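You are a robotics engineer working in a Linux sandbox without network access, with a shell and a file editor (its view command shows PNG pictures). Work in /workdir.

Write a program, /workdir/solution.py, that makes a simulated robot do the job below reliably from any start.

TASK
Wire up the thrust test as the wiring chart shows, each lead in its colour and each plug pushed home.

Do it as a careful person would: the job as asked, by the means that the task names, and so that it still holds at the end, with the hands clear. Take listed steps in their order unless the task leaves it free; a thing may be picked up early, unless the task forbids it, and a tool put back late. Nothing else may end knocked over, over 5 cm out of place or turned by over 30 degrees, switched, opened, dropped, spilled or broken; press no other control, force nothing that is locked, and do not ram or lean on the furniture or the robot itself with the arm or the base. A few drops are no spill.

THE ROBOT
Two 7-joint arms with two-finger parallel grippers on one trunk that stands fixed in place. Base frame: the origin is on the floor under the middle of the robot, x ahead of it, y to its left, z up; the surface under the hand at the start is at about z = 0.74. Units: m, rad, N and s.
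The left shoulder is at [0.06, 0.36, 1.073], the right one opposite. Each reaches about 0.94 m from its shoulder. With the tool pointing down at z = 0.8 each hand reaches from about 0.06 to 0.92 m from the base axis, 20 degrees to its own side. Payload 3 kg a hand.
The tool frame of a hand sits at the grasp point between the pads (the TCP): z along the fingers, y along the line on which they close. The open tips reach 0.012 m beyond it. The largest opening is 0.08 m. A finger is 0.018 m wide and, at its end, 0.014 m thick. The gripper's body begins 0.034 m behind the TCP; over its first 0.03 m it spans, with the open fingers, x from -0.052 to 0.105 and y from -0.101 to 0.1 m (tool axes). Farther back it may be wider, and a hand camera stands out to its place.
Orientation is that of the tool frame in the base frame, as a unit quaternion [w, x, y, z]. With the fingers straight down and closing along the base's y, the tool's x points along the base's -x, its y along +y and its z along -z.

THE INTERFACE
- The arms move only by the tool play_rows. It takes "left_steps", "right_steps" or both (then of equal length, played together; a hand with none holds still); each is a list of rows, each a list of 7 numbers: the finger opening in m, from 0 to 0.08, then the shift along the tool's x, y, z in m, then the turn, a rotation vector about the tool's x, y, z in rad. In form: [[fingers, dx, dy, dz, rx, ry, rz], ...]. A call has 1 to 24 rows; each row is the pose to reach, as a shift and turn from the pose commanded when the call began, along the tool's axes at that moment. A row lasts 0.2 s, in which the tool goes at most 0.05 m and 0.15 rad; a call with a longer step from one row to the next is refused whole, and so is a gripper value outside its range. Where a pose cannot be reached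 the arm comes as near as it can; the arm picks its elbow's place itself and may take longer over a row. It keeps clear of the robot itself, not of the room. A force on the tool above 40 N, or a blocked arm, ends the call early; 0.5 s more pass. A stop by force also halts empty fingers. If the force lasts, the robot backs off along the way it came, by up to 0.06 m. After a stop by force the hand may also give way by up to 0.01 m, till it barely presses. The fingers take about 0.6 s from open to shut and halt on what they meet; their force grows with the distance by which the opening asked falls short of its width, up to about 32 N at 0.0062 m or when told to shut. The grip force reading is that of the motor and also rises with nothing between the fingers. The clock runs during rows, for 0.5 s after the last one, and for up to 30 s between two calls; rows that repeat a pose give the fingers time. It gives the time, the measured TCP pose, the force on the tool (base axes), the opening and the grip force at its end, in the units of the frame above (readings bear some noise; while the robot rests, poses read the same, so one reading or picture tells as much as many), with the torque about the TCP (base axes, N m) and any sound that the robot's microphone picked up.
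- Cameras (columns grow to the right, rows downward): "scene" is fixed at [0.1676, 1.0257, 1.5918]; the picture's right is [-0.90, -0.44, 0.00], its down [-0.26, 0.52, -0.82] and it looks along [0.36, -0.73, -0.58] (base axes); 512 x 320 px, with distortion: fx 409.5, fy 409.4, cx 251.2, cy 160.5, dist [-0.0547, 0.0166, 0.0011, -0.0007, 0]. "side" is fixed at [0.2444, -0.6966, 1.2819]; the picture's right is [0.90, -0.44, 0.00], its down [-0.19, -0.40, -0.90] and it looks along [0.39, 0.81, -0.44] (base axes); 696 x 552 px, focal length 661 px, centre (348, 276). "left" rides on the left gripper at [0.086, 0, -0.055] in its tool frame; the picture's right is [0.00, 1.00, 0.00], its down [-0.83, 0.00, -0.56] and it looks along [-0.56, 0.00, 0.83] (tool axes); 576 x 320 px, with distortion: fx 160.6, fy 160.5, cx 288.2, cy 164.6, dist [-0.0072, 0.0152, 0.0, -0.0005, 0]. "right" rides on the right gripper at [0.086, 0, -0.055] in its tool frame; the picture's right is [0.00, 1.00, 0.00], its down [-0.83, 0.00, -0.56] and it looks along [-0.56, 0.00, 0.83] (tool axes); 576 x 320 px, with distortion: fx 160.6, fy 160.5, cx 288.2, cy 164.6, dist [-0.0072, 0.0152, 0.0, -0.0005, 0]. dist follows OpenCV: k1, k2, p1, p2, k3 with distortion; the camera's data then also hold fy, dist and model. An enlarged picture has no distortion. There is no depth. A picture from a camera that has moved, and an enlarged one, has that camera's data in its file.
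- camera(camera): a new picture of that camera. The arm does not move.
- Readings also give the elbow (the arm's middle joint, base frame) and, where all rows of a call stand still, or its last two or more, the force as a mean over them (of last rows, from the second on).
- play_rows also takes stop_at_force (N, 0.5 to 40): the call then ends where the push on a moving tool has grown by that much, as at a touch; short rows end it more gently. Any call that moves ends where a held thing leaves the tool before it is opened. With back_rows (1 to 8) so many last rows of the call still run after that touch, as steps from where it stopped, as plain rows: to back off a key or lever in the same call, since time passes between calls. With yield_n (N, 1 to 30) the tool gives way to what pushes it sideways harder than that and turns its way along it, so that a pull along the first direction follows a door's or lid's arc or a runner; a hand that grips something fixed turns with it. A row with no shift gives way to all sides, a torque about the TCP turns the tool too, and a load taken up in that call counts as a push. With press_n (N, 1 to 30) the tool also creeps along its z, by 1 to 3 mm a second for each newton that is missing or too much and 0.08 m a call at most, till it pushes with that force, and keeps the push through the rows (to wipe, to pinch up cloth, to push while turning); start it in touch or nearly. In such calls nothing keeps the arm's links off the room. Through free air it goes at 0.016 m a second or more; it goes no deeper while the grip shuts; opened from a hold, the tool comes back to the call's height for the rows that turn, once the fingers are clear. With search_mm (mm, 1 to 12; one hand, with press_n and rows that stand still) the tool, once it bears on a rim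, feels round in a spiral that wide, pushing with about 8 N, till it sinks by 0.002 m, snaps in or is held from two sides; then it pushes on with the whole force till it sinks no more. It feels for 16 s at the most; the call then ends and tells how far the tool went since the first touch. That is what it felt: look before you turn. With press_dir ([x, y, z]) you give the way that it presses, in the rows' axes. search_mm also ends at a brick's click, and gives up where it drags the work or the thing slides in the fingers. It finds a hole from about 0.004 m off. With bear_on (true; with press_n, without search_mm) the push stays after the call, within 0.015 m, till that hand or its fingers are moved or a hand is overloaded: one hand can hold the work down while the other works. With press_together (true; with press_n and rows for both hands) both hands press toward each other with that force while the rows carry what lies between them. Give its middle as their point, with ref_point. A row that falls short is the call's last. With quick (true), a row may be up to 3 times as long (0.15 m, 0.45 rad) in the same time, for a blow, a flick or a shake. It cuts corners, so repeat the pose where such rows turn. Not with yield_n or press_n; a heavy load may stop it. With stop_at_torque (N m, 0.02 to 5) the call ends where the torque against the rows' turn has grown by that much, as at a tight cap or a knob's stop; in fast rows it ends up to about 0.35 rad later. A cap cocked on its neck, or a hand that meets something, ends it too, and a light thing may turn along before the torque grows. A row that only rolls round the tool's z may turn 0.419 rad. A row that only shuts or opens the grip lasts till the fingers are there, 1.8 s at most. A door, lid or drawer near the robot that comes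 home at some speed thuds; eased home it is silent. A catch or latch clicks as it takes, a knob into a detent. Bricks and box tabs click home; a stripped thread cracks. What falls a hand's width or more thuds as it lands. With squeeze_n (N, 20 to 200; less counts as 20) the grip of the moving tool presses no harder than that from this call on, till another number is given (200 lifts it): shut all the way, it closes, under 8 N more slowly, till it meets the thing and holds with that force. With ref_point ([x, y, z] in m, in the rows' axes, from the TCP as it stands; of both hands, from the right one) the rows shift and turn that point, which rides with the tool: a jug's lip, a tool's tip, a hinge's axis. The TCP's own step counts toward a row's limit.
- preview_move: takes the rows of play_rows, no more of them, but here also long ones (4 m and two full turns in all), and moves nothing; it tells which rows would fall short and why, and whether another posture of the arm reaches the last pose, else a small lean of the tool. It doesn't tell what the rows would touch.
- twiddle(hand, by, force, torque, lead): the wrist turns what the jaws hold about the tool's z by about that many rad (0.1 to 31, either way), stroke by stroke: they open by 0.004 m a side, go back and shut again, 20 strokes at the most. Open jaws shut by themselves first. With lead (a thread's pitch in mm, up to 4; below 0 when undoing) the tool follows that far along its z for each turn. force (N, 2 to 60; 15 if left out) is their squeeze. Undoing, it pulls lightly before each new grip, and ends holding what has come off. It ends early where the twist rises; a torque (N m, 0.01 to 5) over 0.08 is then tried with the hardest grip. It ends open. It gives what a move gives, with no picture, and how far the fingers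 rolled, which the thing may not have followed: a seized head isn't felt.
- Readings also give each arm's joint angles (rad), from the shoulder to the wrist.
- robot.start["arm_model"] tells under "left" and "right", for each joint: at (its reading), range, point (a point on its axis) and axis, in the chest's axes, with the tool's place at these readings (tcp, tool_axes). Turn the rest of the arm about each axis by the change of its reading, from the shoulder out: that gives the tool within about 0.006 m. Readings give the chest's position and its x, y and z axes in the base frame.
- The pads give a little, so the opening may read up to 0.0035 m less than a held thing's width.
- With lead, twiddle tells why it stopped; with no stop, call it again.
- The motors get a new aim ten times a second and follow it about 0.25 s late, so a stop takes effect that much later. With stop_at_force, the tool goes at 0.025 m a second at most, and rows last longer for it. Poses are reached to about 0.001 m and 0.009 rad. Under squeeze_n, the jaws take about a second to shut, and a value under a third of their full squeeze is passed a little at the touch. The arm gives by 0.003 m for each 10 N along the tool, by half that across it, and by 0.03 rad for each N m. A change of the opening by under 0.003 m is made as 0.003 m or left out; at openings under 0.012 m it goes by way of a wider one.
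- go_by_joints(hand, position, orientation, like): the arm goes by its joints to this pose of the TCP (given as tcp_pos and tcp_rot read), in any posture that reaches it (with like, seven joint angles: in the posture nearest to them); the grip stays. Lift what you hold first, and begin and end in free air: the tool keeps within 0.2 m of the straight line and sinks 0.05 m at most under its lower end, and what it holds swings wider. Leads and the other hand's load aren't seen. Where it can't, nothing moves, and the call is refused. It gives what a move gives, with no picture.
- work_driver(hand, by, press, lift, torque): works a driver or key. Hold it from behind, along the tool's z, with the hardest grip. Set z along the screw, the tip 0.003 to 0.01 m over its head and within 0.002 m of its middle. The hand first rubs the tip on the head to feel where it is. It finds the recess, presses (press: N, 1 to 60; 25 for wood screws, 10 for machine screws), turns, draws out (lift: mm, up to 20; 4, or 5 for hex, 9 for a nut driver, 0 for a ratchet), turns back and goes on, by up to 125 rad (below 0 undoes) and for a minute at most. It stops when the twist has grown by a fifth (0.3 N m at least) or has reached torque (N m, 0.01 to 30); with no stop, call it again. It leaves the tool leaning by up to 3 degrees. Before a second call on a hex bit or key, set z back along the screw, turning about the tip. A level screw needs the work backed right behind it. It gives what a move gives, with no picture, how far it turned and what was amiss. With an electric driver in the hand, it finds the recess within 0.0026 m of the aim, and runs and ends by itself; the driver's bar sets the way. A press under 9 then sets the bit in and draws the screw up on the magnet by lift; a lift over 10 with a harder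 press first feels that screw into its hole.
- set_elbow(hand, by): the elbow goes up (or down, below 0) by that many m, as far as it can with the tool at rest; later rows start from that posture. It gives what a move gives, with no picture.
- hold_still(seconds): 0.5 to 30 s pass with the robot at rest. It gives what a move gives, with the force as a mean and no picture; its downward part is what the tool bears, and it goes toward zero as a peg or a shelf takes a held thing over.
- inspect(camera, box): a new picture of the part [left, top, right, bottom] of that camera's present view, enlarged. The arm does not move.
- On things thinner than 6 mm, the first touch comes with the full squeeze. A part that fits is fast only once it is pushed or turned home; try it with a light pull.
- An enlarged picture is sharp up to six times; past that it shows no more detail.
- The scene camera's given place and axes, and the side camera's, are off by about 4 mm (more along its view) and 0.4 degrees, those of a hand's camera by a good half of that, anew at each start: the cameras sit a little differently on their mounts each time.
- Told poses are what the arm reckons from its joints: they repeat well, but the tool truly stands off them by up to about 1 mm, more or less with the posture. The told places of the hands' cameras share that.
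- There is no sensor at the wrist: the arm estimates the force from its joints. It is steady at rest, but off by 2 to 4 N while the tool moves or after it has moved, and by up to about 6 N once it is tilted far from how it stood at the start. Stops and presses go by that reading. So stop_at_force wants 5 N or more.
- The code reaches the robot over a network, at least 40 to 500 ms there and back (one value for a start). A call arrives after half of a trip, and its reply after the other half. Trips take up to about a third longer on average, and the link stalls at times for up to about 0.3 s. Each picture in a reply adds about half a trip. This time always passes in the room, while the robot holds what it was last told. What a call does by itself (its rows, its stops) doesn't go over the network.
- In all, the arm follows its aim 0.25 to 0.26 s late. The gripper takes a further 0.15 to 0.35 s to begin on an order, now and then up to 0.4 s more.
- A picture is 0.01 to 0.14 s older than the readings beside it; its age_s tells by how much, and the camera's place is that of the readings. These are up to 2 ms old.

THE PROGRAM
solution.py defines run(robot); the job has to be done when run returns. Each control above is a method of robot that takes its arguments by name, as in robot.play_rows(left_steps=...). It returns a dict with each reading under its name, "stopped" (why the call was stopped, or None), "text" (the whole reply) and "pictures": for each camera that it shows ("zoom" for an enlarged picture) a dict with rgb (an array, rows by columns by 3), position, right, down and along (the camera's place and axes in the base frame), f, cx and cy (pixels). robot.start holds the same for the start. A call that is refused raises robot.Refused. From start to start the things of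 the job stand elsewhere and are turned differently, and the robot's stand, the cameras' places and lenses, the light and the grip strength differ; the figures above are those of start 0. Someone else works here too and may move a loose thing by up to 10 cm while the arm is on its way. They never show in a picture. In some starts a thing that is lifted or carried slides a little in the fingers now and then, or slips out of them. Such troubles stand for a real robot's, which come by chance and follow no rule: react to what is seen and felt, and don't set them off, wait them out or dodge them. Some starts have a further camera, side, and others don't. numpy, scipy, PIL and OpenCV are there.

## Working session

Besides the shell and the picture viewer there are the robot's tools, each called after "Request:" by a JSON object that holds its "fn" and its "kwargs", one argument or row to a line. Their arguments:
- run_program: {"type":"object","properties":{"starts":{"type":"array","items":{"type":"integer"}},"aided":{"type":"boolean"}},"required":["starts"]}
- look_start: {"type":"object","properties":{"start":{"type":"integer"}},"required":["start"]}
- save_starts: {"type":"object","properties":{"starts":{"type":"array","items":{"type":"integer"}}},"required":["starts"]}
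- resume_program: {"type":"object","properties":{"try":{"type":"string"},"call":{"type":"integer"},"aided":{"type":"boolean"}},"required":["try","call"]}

Start 0 reads:
clock: 0.0
left_tcp_pos: [0.5805, 0.2806, 1.1075]
left_tcp_rot: [0.0, -0.001, 1.0, 0.0]
left_ft_force: [0.0, 0.0, 0.0]
left_wrist_torque: [0.0, 0.0, 0.0]
left_grip_width: 0.0801
left_finger_force: 0.1
left_joint angles: [0.084, -0.089, 0.065, 2.077, 0.007, 1.152, 0.148]
left_elbow: [0.1132, 0.3501, 1.3949]
right_tcp_pos: [0.519, -0.1323, 1.1325]
right_tcp_rot: [0.0, 0.0, 1.0, 0.0]
right_ft_force: [0.0, 0.0, 0.0]
right_wrist_torque: [0.0, 0.0, 0.0]
right_grip_width: 0.0801
right_finger_force: 0.1
right_joint angles: [0.356, -0.145, 0.098, 2.075, 0.016, 1.211, 0.449]
right_elbow: [0.09, -0.34, 1.3981]
chest position: [-0.0, -0.0002, 1.073]
chest axes: [[1.0, 0.0, 0.0], [0.0, 1.0, 0.0], [0.0, 0.0, 1.0]]
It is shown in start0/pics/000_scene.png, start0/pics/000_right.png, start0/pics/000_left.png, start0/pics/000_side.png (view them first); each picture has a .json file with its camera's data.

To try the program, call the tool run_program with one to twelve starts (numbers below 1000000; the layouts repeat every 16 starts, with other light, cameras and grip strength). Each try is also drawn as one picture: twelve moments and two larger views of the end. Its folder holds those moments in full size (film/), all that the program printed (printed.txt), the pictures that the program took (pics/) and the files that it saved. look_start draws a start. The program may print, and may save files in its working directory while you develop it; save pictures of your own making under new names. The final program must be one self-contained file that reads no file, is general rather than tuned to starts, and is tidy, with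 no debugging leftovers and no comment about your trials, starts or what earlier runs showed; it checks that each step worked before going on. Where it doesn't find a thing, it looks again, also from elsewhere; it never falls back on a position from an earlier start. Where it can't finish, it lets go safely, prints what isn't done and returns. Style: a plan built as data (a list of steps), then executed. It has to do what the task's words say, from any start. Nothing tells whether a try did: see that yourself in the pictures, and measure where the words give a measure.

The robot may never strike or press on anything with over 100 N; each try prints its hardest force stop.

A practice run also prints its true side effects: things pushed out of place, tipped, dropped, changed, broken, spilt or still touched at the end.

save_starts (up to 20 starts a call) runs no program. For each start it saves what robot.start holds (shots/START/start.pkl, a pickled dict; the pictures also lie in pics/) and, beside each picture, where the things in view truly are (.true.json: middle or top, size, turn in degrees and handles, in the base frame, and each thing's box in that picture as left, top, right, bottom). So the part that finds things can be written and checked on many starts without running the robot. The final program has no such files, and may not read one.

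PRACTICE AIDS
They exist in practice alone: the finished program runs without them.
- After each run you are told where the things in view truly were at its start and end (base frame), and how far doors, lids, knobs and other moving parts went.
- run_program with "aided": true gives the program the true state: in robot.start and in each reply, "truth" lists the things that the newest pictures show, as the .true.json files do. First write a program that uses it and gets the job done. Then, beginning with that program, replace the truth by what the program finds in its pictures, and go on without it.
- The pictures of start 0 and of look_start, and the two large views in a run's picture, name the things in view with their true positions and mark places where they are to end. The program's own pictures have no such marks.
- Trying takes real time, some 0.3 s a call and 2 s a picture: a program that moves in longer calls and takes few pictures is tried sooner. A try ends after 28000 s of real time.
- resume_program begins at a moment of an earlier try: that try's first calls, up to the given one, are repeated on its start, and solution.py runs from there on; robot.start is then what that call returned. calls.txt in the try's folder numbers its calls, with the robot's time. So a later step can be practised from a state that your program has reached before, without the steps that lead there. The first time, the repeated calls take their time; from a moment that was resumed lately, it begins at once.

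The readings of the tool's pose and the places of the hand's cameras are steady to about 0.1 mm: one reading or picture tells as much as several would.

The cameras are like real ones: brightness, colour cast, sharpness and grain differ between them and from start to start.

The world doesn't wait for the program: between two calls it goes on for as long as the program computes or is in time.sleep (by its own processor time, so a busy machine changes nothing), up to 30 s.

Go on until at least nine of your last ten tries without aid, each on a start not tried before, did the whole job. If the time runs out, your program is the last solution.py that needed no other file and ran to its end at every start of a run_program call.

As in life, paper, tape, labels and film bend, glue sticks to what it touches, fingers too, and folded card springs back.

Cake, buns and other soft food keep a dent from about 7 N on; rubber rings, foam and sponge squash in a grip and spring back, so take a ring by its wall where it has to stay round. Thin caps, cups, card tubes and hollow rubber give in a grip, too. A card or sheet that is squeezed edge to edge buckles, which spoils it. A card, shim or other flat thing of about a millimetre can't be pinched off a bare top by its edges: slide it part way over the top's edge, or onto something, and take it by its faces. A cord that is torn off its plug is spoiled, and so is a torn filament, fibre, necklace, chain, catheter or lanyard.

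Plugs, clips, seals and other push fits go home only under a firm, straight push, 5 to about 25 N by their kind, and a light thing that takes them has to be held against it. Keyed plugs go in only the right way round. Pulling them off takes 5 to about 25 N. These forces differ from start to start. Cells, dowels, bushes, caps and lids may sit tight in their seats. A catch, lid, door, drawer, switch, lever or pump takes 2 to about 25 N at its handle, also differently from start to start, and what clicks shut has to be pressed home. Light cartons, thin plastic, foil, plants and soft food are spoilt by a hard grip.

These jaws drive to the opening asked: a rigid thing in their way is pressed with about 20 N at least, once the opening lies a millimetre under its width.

```bash
cd /workdir; ls -laR . | head -50; nproc; free -g; python3 -c "import cv2,scipy,numpy,sys;print(cv2.__version__,scipy.__version__,numpy.__version__,sys.version)"
```

```text
.:
total 16
drwxr-xr-x  4 agent agent 4096 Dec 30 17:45 .
drwxr-xr-x 22 root  root  4096 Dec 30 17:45 ..
drwxr-xr-x  2 agent agent 4096 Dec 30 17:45 pics
drwxr-xr-x  3 agent agent 4096 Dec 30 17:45 start0

./pics:
total 8
drwxr-xr-x 2 agent agent 4096 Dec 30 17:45 .
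drwxr-xr-x 4 agent agent 4096 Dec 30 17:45 ..

./start0:
total 12
drwxr-xr-x 3 agent agent 4096 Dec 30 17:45 .
drwxr-xr-x 4 agent agent 4096 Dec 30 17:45 ..
drwxr-xr-x 2 agent agent 4096 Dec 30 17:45 pics

./start0/pics:
total 1504
drwxr-xr-x 2 agent agent   4096 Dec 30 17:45 .
drwxr-xr-x 3 agent agent   4096 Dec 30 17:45 ..
-rw-r--r-- 1 agent agent    272 Jan  1  1970 000_left.json
-rw-r--r-- 1 agent agent 297587 Jan  1  1970 000_left.png
-rw-r--r-- 1 agent agent    271 Jan  1  1970 000_right.json
-rw-r--r-- 1 agent agent 279699 Jan  1  1970 000_right.png
-rw-r--r-- 1 agent agent    278 Jan  1  1970 000_scene.json
-rw-r--r-- 1 agent agent 287580 Jan  1  1970 000_scene.png
-rw-r--r-- 1 agent agent    199 Jan  1  1970 000_side.json
-rw-r--r-- 1 agent agent 640707 Jan  1  1970 000_side.png
2
               total        used        free      shared  buff/cache   available
Mem:               3           0           3           0           0           3
Swap:              0           0           0
4.12.0 1.16.1 2.3.5 3.13.15 (main, Aug  5 2026, 12:25:43) [GCC 15.3.0]
```

View /workdir/start0/pics/000_scene.png

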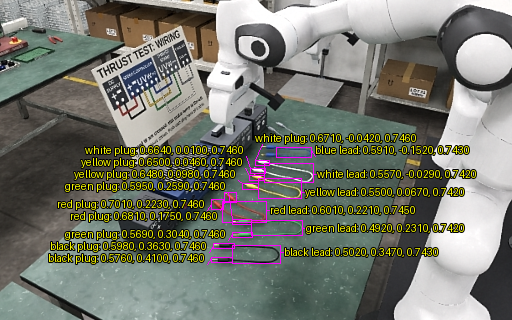

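View /workdir/start0/pics/000_side.png

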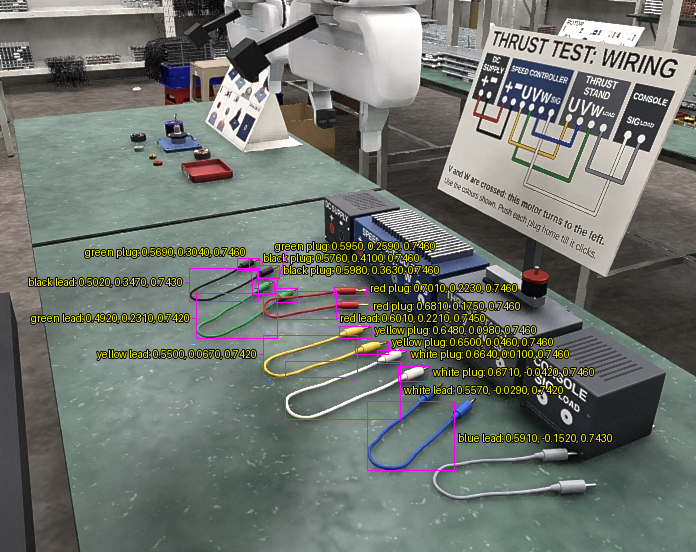

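View /workdir/start0/pics/000_left.png

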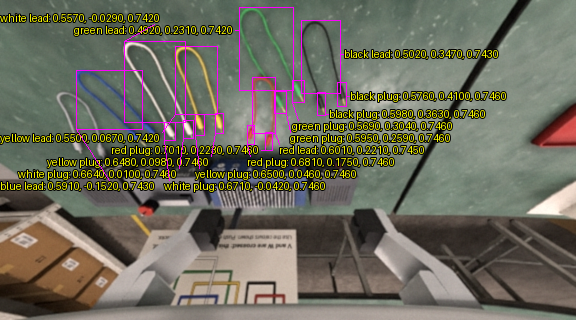

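View /workdir/start0/pics/000_right.png

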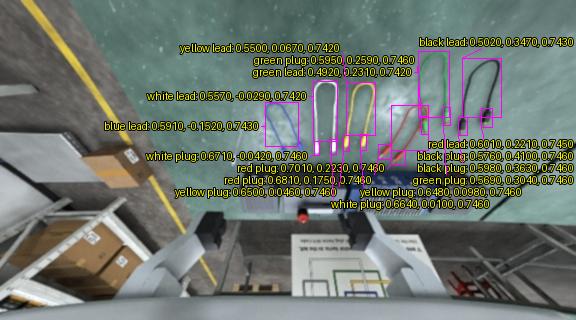

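Request:
{"fn": "save_starts", "kwargs": {
  "starts": [0,1,2,3,4,5,6,7,8,9,10,11,12,13,14,15]
}}

```text
shots/0: start.pkl, pics/000_scene.true.json, pics/000_right.true.json, pics/000_left.true.json, pics/000_side.true.json
shots/1: start.pkl, pics/000_scene.true.json, pics/000_right.true.json, pics/000_left.true.json, pics/000_side.true.json
shots/2: start.pkl, pics/000_scene.true.json, pics/000_right.true.json, pics/000_left.true.json, pics/000_side.true.json
shots/3: start.pkl, pics/000_scene.true.json, pics/000_right.true.json, pics/000_left.true.json, pics/000_side.true.json
shots/4: start.pkl, pics/000_scene.true.json, pics/000_right.true.json, pics/000_left.true.json, pics/000_side.true.json
shots/5: start.pkl, pics/000_scene.true.json, pics/000_right.true.json, pics/000_left.true.json, pics/000_side.true.json
shots/6: start.pkl, pics/000_scene.true.json, pics/000_right.true.json, pics/000_left.true.json, pics/000_side.true.json
shots/7: start.pkl, pics/000_scene.true.json, pics/000_right.true.json, pics/000_left.true.json, pics/000_side.true.json
shots/8: start.pkl, pics/000_scene.true.json, pics/000_right.true.json, pics/000_left.true.json, pics/000_side.true.json
shots/9: start.pkl, pics/000_scene.true.json, pics/000_right.true.json, pics/000_left.true.json, pics/000_side.true.json
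shots/10: start.pkl, pics/000_scene.true.json, pics/000_right.true.json, pics/000_left.true.json, pics/000_side.true.json
shots/11: start.pkl, pics/000_scene.true.json, pics/000_right.true.json, pics/000_left.true.json, pics/000_side.true.json
shots/12: start.pkl, pics/000_scene.true.json, pics/000_right.true.json, pics/000_left.true.json, pics/000_side.true.json
shots/13: start.pkl, pics/000_scene.true.json, pics/000_right.true.json, pics/000_left.true.json, pics/000_side.true.json
shots/14: start.pkl, pics/000_scene.true.json, pics/000_right.true.json, pics/000_left.true.json, pics/000_side.true.json
shots/15: start.pkl, pics/000_scene.true.json, pics/000_right.true.json, pics/000_left.true.json, pics/000_side.true.json
```

```bash
cd /workdir; cat start0/pics/*.json; ls -R shots | head -40
```

```text
{"position": [0.4946, 0.2802, 1.1621], "right": [-0.0008, 1.0, -0.0019], "down": [0.8271, 0.0018, 0.5619], "along": [0.562, -0.0012, -0.8272], "f": 160.6, "cx": 288.2, "cy": 164.6, "fy": 160.5, "dist": [-0.0072, 0.0152, 0.0, -0.0005, 0], "model": "radial", "age_s": 0.042}{"position": [0.4343, -0.1325, 1.1862], "right": [0.0003, 1.0, -0.0023], "down": [0.8271, 0.0011, 0.5621], "along": [0.5621, -0.002, -0.8271], "f": 160.6, "cx": 288.2, "cy": 164.6, "fy": 160.5, "dist": [-0.0072, 0.0152, 0.0, -0.0005, 0], "model": "radial", "age_s": 0.04}{"position": [0.1676, 1.0257, 1.5918], "right": [-0.8956, -0.4448, 0.0], "down": [-0.2575, 0.5185, -0.8154], "along": [0.3627, -0.7302, -0.5789], "f": 409.5, "cx": 251.2, "cy": 160.5, "fy": 409.4, "dist": [-0.0547, 0.0166, 0.0011, -0.0007, 0], "model": "radial", "age_s": 0.038}{"position": [0.2444, -0.6966, 1.2819], "right": [0.8991, -0.4378, 0.0], "down": [-0.1936, -0.3975, -0.8969], "along": [0.3927, 0.8064, -0.4422], "f": 660.6, "cx":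 348.0, "cy": 276.0, "age_s": 0.014}shots:
0
1
10
11
12
13
14
15
2
3
4
5
6
7
8
9

shots/0:
pics
start.pkl

shots/0/pics:
000_left.json
000_left.png
000_left.true.json
000_right.json
000_right.png
000_right.true.json
000_scene.json
000_scene.png
000_scene.true.json
000_side.json
000_side.png
000_side.true.json

shots/1:
pics
start.pkl
```

```bash
cd /workdir; python3 -c "
import pickle,json
s=pickle.load(open('shots/0/start.pkl','rb'))
for k,v in s.items():
    if k=='pictures':
        for c,p in v.items(): print(c,{a:(b if a!='rgb' else b.shape) for a,b in p.items()})
    else: print(k,':',v)
"; cat shots/0/pics/000_side.true.json; ls shots/*/pics/*side.png
```

```text
stopped : None
text : clock: 0.0
left_tcp_pos: [0.5805, 0.2806, 1.1075]
left_tcp_rot: [0.0, -0.001, 1.0, 0.0]
left_ft_force: [0.0, 0.0, 0.0]
left_wrist_torque: [0.0, 0.0, 0.0]
left_grip_width: 0.0801
left_finger_force: 0.1
left_joint angles: [0.084, -0.089, 0.065, 2.077, 0.007, 1.152, 0.148]
left_elbow: [0.1132, 0.3501, 1.3949]
right_tcp_pos: [0.519, -0.1323, 1.1325]
right_tcp_rot: [0.0, 0.0, 1.0, 0.0]
right_ft_force: [0.0, 0.0, 0.0]
right_wrist_torque: [0.0, 0.0, 0.0]
right_grip_width: 0.0801
right_finger_force: 0.1
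right_joint angles: [0.356, -0.145, 0.098, 2.075, 0.016, 1.211, 0.449]
right_elbow: [0.09, -0.34, 1.3981]
chest position: [-0.0, -0.0002, 1.073]
chest axes: [[1.0, 0.0, 0.0], [0.0, 1.0, 0.0], [0.0, 0.0, 1.0]]
clock : 0.0
left_tcp_pos : [0.5805, 0.2806, 1.1075]
left_tcp_rot : [0.0, -0.001, 1.0, 0.0]
left_ft_force : [0.0, 0.0, 0.0]
left_wrist_torque : [0.0, 0.0, 0.0]
left_grip_width : 0.0801
left_finger_force : 0.1
left_joint angles : [0.084, -0.089, 0.065, 2.077, 0.007, 1.152, 0.148]
left_elbow : [0.1132, 0.3501, 1.3949]
right_tcp_pos : [0.519, -0.1323, 1.1325]
right_tcp_rot : [0.0, 0.0, 1.0, 0.0]
right_ft_force : [0.0, 0.0, 0.0]
right_wrist_torque : [0.0, 0.0, 0.0]
right_grip_width : 0.0801
right_finger_force : 0.1
right_joint angles : [0.356, -0.145, 0.098, 2.075, 0.016, 1.211, 0.449]
right_elbow : [0.09, -0.34, 1.3981]
chest position : [-0.0, -0.0002, 1.073]
chest axes : [[1.0, 0.0, 0.0], [0.0, 1.0, 0.0], [0.0, 0.0, 1.0]]
scene {'position': array([0.1676, 1.0257, 1.5918]), 'right': array([-0.8956, -0.4448,  0.    ]), 'down': array([-0.2575,  0.5185, -0.8154]), 'along': array([ 0.3627, -0.7302, -0.5789]), 'f': 409.5, 'cx': 251.2, 'cy': 160.5, 'fy': 409.4, 'dist': array([-0.0547,  0.0166,  0.0011, -0.0007,  0.    ]), 'model': 'radial', 'age_s': 0.038, 'rgb': (320, 512, 3)}
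right {'position': array([ 0.4343, -0.1325,  1.1862]), 'right': array([ 3.0e-04,  1.0e+00, -2.3e-03]), 'down': array([0.8271, 0.0011, 0.5621]), 'along': array([ 0.5621, -0.002 , -0.8271]), 'f': 160.6, 'cx': 288.2, 'cy': 164.6, 'fy': 160.5, 'dist': array([-0.0072,  0.0152,  0.    , -0.0005,  0.    ]), 'model': 'radial', 'age_s': 0.04, 'rgb': (320, 576, 3)}
left {'position': array([0.4946, 0.2802, 1.1621]), 'right': array([-8.0e-04,  1.0e+00, -1.9e-03]), 'down': array([0.8271, 0.0018, 0.5619]), 'along': array([ 0.562 , -0.0012, -0.8272]), 'f': 160.6, 'cx': 288.2, 'cy': 164.6, 'fy': 160.5, 'dist': array([-0.0072,  0.0152,  0.    , -0.0005,  0.    ]), 'model': 'radial', 'age_s': 0.042, 'rgb': (320, 576, 3)}
side {'position': array([ 0.2444, -0.6966,  1.2819]), 'right': array([ 0.8991, -0.4378,  0.    ]), 'down': array([-0.1936, -0.3975, -0.8969]), 'along': array([ 0.3927,  0.8064, -0.4422]), 'f': 660.6, 'cx': 348.0, 'cy': 276.0, 'age_s': 0.014, 'rgb': (552, 696, 3)}
arm_model : {'left': {'at': [0.08465, -0.08884, 0.06493, 2.07764, 0.00663, 1.15279, 0.14765], 'range': [[-2.86234, 2.86234], [-1.72788, 1.72788], [-2.86234, 2.86234], [0.10472, 3.03687], [-2.86234, 2.86234], [-0.57596, 3.12414], [-3.64774, 2.07694]], 'point': [[0.06, 0.36, 0.0], [0.06, 0.36, 0.0], [0.0321, 0.3624, 0.3148], [0.1133, 0.3501, 0.3221], [0.4936, 0.2934, 0.2415], [0.4936, 0.2934, 0.2415], [0.5806, 0.2805, 0.1345]], 'axis': [[0.0, 0.0, -1.0], [0.0845, 0.9964, 0.0], [0.0883, -0.0075, -0.9961], [0.1487, 0.9889, 0.0057], [-0.904, 0.1335, 0.4061], [0.146, 0.9893, -0.0003], [0.0002, 0.0002, 1.0]], 'slides': [False, False, False, False, False, False, False], 'tcp': [0.5806, 0.2805, 0.0345], 'tool_axes': [[-1.0, -0.001, 0.0002], [-0.001, 1.0, -0.0002], [-0.0002, -0.0002, -1.0]]}, 'right': {'at': [0.35675, -0.14539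, 0.09844, 2.07555, 0.01484, 1.21073, 0.4489], 'range': [[-2.86234, 2.86234], [-1.72788, 1.72788], [-2.86234, 2.86234], [0.10472, 3.03687], [-2.86234, 2.86234], [-0.57596, 3.12414], [-3.64774, 2.07694]], 'point': [[0.06, -0.36, 0.0], [0.06, -0.36, 0.0], [0.0171, -0.376, 0.3127], [0.0904, -0.34, 0.3246], [0.4398, -0.1704, 0.2665], [0.4398, -0.1704, 0.2665], [0.5191, -0.1322, 0.1594]], 'axis': [[0.0, 0.0, 1.0], [-0.3492, 0.937, 0.0], [-0.1357, -0.0506, 0.9895], [-0.4386, 0.8985, -0.0142], [0.8432, 0.406, -0.3524], [-0.434, 0.9009, -0.0003], [0.0, -0.0003, -1.0]], 'slides': [False, False, False, False, False, False, False], 'tcp': [0.5191, -0.1322, 0.0594], 'tool_axes': [[-1.0, 0.0001, 0.0], [0.0001, 1.0, -0.0003], [0.0, -0.0003, -1.0]]}}
{"time_s": 0.0, "things": [{"name": "black lead", "centre": [0.502, 0.347, 0.743], "corners": [[0.575, 0.352, 0.746], [0.553, 0.399, 0.746], [0.448, 0.342, 0.742], [0.464, 0.31, 0.742]], "top_z": 0.746, "box": [189, 268, 258, 301]}, {"name": "black plug", "centre": [0.576, 0.41, 0.746], "size": [0.013, 0.013, 0.056], "yaw": -65.0, "tilt": 90, "foot_top_z": [0.74, 0.753], "box": [237, 258, 259, 270]}, {"name": "black plug", "centre": [0.598, 0.363, 0.746], "size": [0.013, 0.013, 0.056], "yaw": -65.0, "tilt": 90, "foot_top_z": [0.74, 0.753], "box": [257, 265, 279, 278]}, {"name": "green lead", "centre": [0.492, 0.231, 0.742], "corners": [[0.573, 0.246, 0.746], [0.547, 0.291, 0.746], [0.428, 0.219, 0.742], [0.442, 0.188, 0.742]], "top_z": 0.746, "box": [196, 293, 277, 338]}, {"name": "green plug", "centre": [0.569, 0.304, 0.746], "size": [0.013, 0.013, 0.056], "yaw": -60.0, "tilt": 90, "foot_top_z": [0.74, 0.753], "box": [252, 281, 274, 294]}, {"name": "green plug", "centre": [0.595, 0.259, 0.746], "size": [0.013, 0.013, 0.056], "yaw": -60.0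, "tilt": 90, "foot_top_z": [0.74, 0.753], "box": [275, 288, 297, 302]}, {"name": "red lead", "centre": [0.601, 0.221, 0.745], "corners": [[0.677, 0.233, 0.746], [0.551, 0.239, 0.751], [0.544, 0.208, 0.744], [0.657, 0.185, 0.746]], "top_z": 0.752, "box": [263, 291, 336, 319]}, {"name": "red plug", "centre": [0.701, 0.223, 0.746], "size": [0.013, 0.013, 0.056], "yaw": -112.0, "tilt": 90, "foot_top_z": [0.74, 0.753], "box": [334, 287, 366, 295]}, {"name": "red plug", "centre": [0.681, 0.175, 0.746], "size": [0.013, 0.013, 0.056], "yaw": -113.0, "tilt": 90, "foot_top_z": [0.74, 0.753], "box": [336, 301, 369, 309]}, {"name": "yellow lead", "centre": [0.55, 0.067, 0.742], "corners": [[0.624, 0.045, 0.746], [0.622, 0.097, 0.746], [0.492, 0.081, 0.742], [0.496, 0.044, 0.742]], "top_z": 0.746, "box": [263, 335, 357, 377]}, {"name": "yellow plug", "centre": [0.648, 0.098, 0.746], "size": [0.013, 0.013, 0.056], "yaw": -87.0, "tilt": 90, "foot_top_z": [0.74, 0.753], "box": [339, 326, 371, 338]}, {"name": "yellow plug", "centre": [0.65, 0.046, 0.746], "size": [0.013, 0.013, 0.056], "yaw": -87.0, "tilt": 90, "foot_top_z": [0.74, 0.753], "box": [355, 341, 388, 354]}, {"name": "white lead", "centre": [0.557, -0.029, 0.742], "corners": [[0.647, -0.044, 0.746], [0.641, 0.007, 0.746], [0.489, -0.014, 0.742], [0.49, -0.056, 0.742]], "top_z": 0.746, "box": [285, 361, 400, 419]}, {"name": "white plug", "centre": [0.664, 0.01, 0.746], "size": [0.013, 0.013, 0.052], "yaw": -83.0, "tilt": 90, "foot_top_z": [0.74, 0.753], "box": [377, 350, 407, 363]}, {"name": "white plug", "centre": [0.671, -0.042, 0.746], "size": [0.013, 0.013, 0.052], "yaw": -83.0, "tilt": 90, "foot_top_z": [0.74, 0.753], "box": [398, 366, 429, 381]}, {"name": "blue lead", "centre": [0.591, -0.152, 0.743], "corners": [[0.663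, -0.149, 0.746], [0.643, -0.101, 0.746], [0.538, -0.155, 0.742], [0.55, -0.19, 0.742]], "top_z": 0.746, "box": [367, 401, 454, 470]}]}shots/0/pics/000_side.png
shots/1/pics/000_side.png
shots/10/pics/000_side.png
shots/11/pics/000_side.png
shots/12/pics/000_side.png
shots/13/pics/000_side.png
shots/14/pics/000_side.png
shots/15/pics/000_side.png
shots/2/pics/000_side.png
shots/3/pics/000_side.png
shots/4/pics/000_side.png
shots/5/pics/000_side.png
shots/6/pics/000_side.png
shots/7/pics/000_side.png
shots/8/pics/000_side.png
shots/9/pics/000_side.png
```

View /workdir/shots/0/pics/000_side.png

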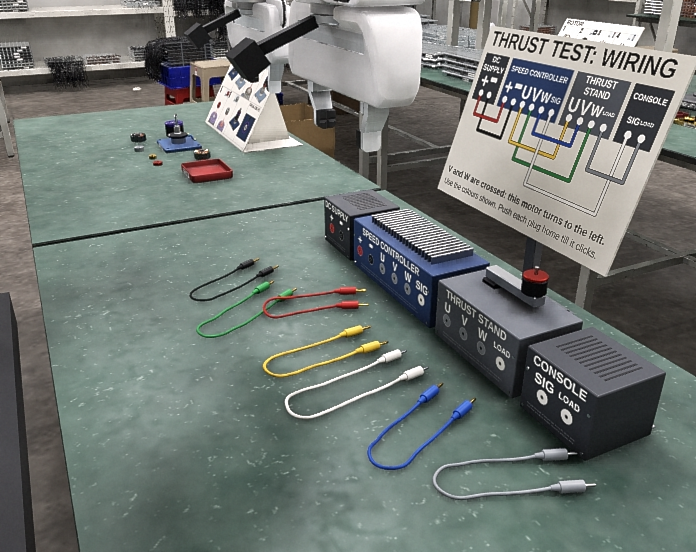

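```bash
cd /workdir; mkdir -p v; cat > mont.py <<'E'
import sys,cv2,numpy as np
def mont(files,out,cols,scale=1.0,labels=None):
    ims=[cv2.imread(f) if isinstance(f,str) else f for f in files]
    if scale!=1: ims=[cv2.resize(i,None,fx=scale,fy=scale,interpolation=cv2.INTER_AREA if scale<1 else cv2.INTER_CUBIC) for i in ims]
    h=max(i.shape[0] for i in ims);w=max(i.shape[1] for i in ims)
    rows=(len(ims)+cols-1)//cols
    M=np.zeros((rows*h,cols*w,3),np.uint8)
    for k,i in enumerate(ims):
        M[k//cols*h:k//cols*h+i.shape[0],k%cols*w:k%cols*w+i.shape[1]]=i
        if labels: cv2.putText(M,str(labels[k]),(k%cols*w+4,k//cols*h+16),0,0.55,(0,255,255),2)
    cv2.imwrite(out,M)
if __name__=='__main__':
    mont(sys.argv[4:],sys.argv[1],int(sys.argv[2]),float(sys.argv[3]),[f.split('/')[-1][:-4] for f in sys.argv[4:]])
E
python3 -c "
from mont import mont
for k in range(4):
    ids=list(range(4*k,4*k+4))
    mont([f'shots/{i}/pics/000_side.png' for i in ids],f'v/side{k}.png',2,1.0,ids)
ids=list(range(16))
mont([f'shots/{i}/pics/000_scene.png' for i in ids],f'v/scene.png',4,0.9,ids)
"
python3 -c "
import pickle,numpy as np
for i in range(16):
    s=pickle.load(open(f'shots/{i}/start.pkl','rb'))
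    print(i,s['left_tcp_pos'],s['right_tcp_pos'],s['chest position'],[(c,p['position'].tolist(),p['f'],p['rgb'].shape[:2]) for c,p in s['pictures'].items() if c in('side','scene')], s['pictures']['left']['f'])
"
```

```text
0 [0.5805, 0.2806, 1.1075] [0.519, -0.1323, 1.1325] [-0.0, -0.0002, 1.073] [('scene', [0.1676, 1.0257, 1.5918], 409.5, (320, 512)), ('side', [0.2444, -0.6966, 1.2819], 660.6, (552, 696))] 160.6
1 [0.4699, 0.2688, 1.0825] [0.5108, -0.1691, 1.1407] [-0.0001, -0.0001, 1.073] [('scene', [0.2767, 1.177, 1.3988], 409.5, (320, 512)), ('side', [0.201, -0.7197, 1.1794], 667.3, (552, 696))] 160.6
2 [0.6019, 0.2573, 1.12] [0.5545, -0.1473, 1.0716] [0.0002, -0.0001, 1.0729] [('scene', [0.1594, 1.0011, 1.6207], 409.5, (320, 512)), ('side', [0.145, -0.5781, 1.1958], 649.0, (552, 696))] 160.6
3 [0.5555, 0.3029, 1.1087] [0.4895, -0.2149, 1.155] [-0.0, -0.0001, 1.0729] [('scene', [0.1653, -0.6915, 1.0798], 374.8, (320, 512)), ('side', [0.5206, 0.8438, 1.2459], 586.8, (552, 696))] 160.6
4 [0.5227, 0.2225, 1.0904] [0.4932, -0.2524, 1.1475] [-0.0001, -0.0, 1.0731] [('scene', [0.1163, 0.636, 1.2081], 371.9, (320, 512)), ('side', [0.0627, 1.9309, 1.5985], 758.3, (552, 696))] 160.6
5 [0.5317, 0.295, 1.0678] [0.5205, -0.1351, 1.0829] [0.0, -0.0, 1.0729] [('scene', [0.4882, 0.8211, 1.2737], 313.4, (320, 512)), ('side', [0.2253, -0.6575, 1.1968], 657.0, (552, 696))] 160.6
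6 [0.4329, 0.2773, 1.0662] [0.5603, -0.2074, 1.1401] [0.0, -0.0, 1.073] [('scene', [0.0694, -0.6214, 1.1174], 391.7, (320, 512)), ('side', [0.4021, 0.3022, 1.7885], 476.5, (552, 696))] 160.6
7 [0.5543, 0.3315, 1.1255] [0.6695, -0.1795, 1.0815] [-0.0002, -0.0002, 1.0731] [('scene', [0.4731, 0.8979, 1.2235], 315.0, (320, 512)), ('side', [0.1408, -0.5926, 1.2235], 659.6, (552, 696))] 160.6
8 [0.6453, 0.256, 1.1139] [0.5535, -0.2094, 1.1569] [0.0, -0.0, 1.0729] [('scene', [0.2729, 0.8493, 1.1309], 349.9, (320, 512)), ('side', [0.3264, 0.0703, 1.7911], 604.0, (552, 696))] 160.6
9 [0.5853, 0.1924, 1.0979] [0.4623, -0.2228, 1.145] [0.0, 0.0002, 1.073] [('scene', [0.1289, 0.7412, 1.0814], 373.4, (320, 512)), ('side', [0.4819, -0.2101, 1.8033], 567.5, (552, 696))] 160.6
10 [0.5632, 0.1945, 1.0942] [0.4591, -0.2324, 1.0701] [-0.0, -0.0, 1.073] [('scene', [0.0744, -0.6164, 1.1518], 360.0, (320, 512)), ('side', [0.1772, -1.4001, 1.5616], 758.3, (552, 696))] 160.6
11 [0.5754, 0.2081, 1.0675] [0.5118, -0.1793, 1.0829] [-0.0, -0.0001, 1.0731] [('scene', [0.4022, -0.7286, 1.3051], 340.7, (320, 512)), ('side', [0.1771, 0.8275, 1.1336], 703.8, (552, 696))] 160.6
12 [0.5561, 0.2036, 1.0689] [0.5278, -0.2767, 1.0837] [0.0002, -0.0, 1.0731] [('scene', [0.1746, 0.812, 1.1835], 397.2, (320, 512)), ('side', [0.5125, -0.2512, 1.8002], 619.9, (552, 696))] 160.6
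13 [0.5503, 0.3266, 1.109] [0.6575, -0.1609, 1.1091] [0.0001, -0.0001, 1.0729] [('scene', [0.0633, -0.5426, 1.1763], 390.6, (320, 512)), ('side', [0.4852, 0.2158, 1.8346], 485.0, (552, 696))] 160.6
14 [0.4317, 0.2903, 1.1102] [0.649, -0.1359, 1.0482] [0.0, 0.0, 1.0731] [('scene', [0.3153, 0.2628, 1.8007], 380.7, (320, 512)), ('side', [0.4938, 0.9298, 1.2792], 565.4, (552, 696))] 160.6
15 [0.6179, 0.2656, 1.0923] [0.5583, -0.2469, 1.1374] [0.0001, 0.0, 1.0731] [('scene', [0.4381, -0.7602, 1.261], 352.3, (320, 512)), ('side', [0.2535, 0.774, 1.1453], 716.0, (552, 696))] 160.6
```

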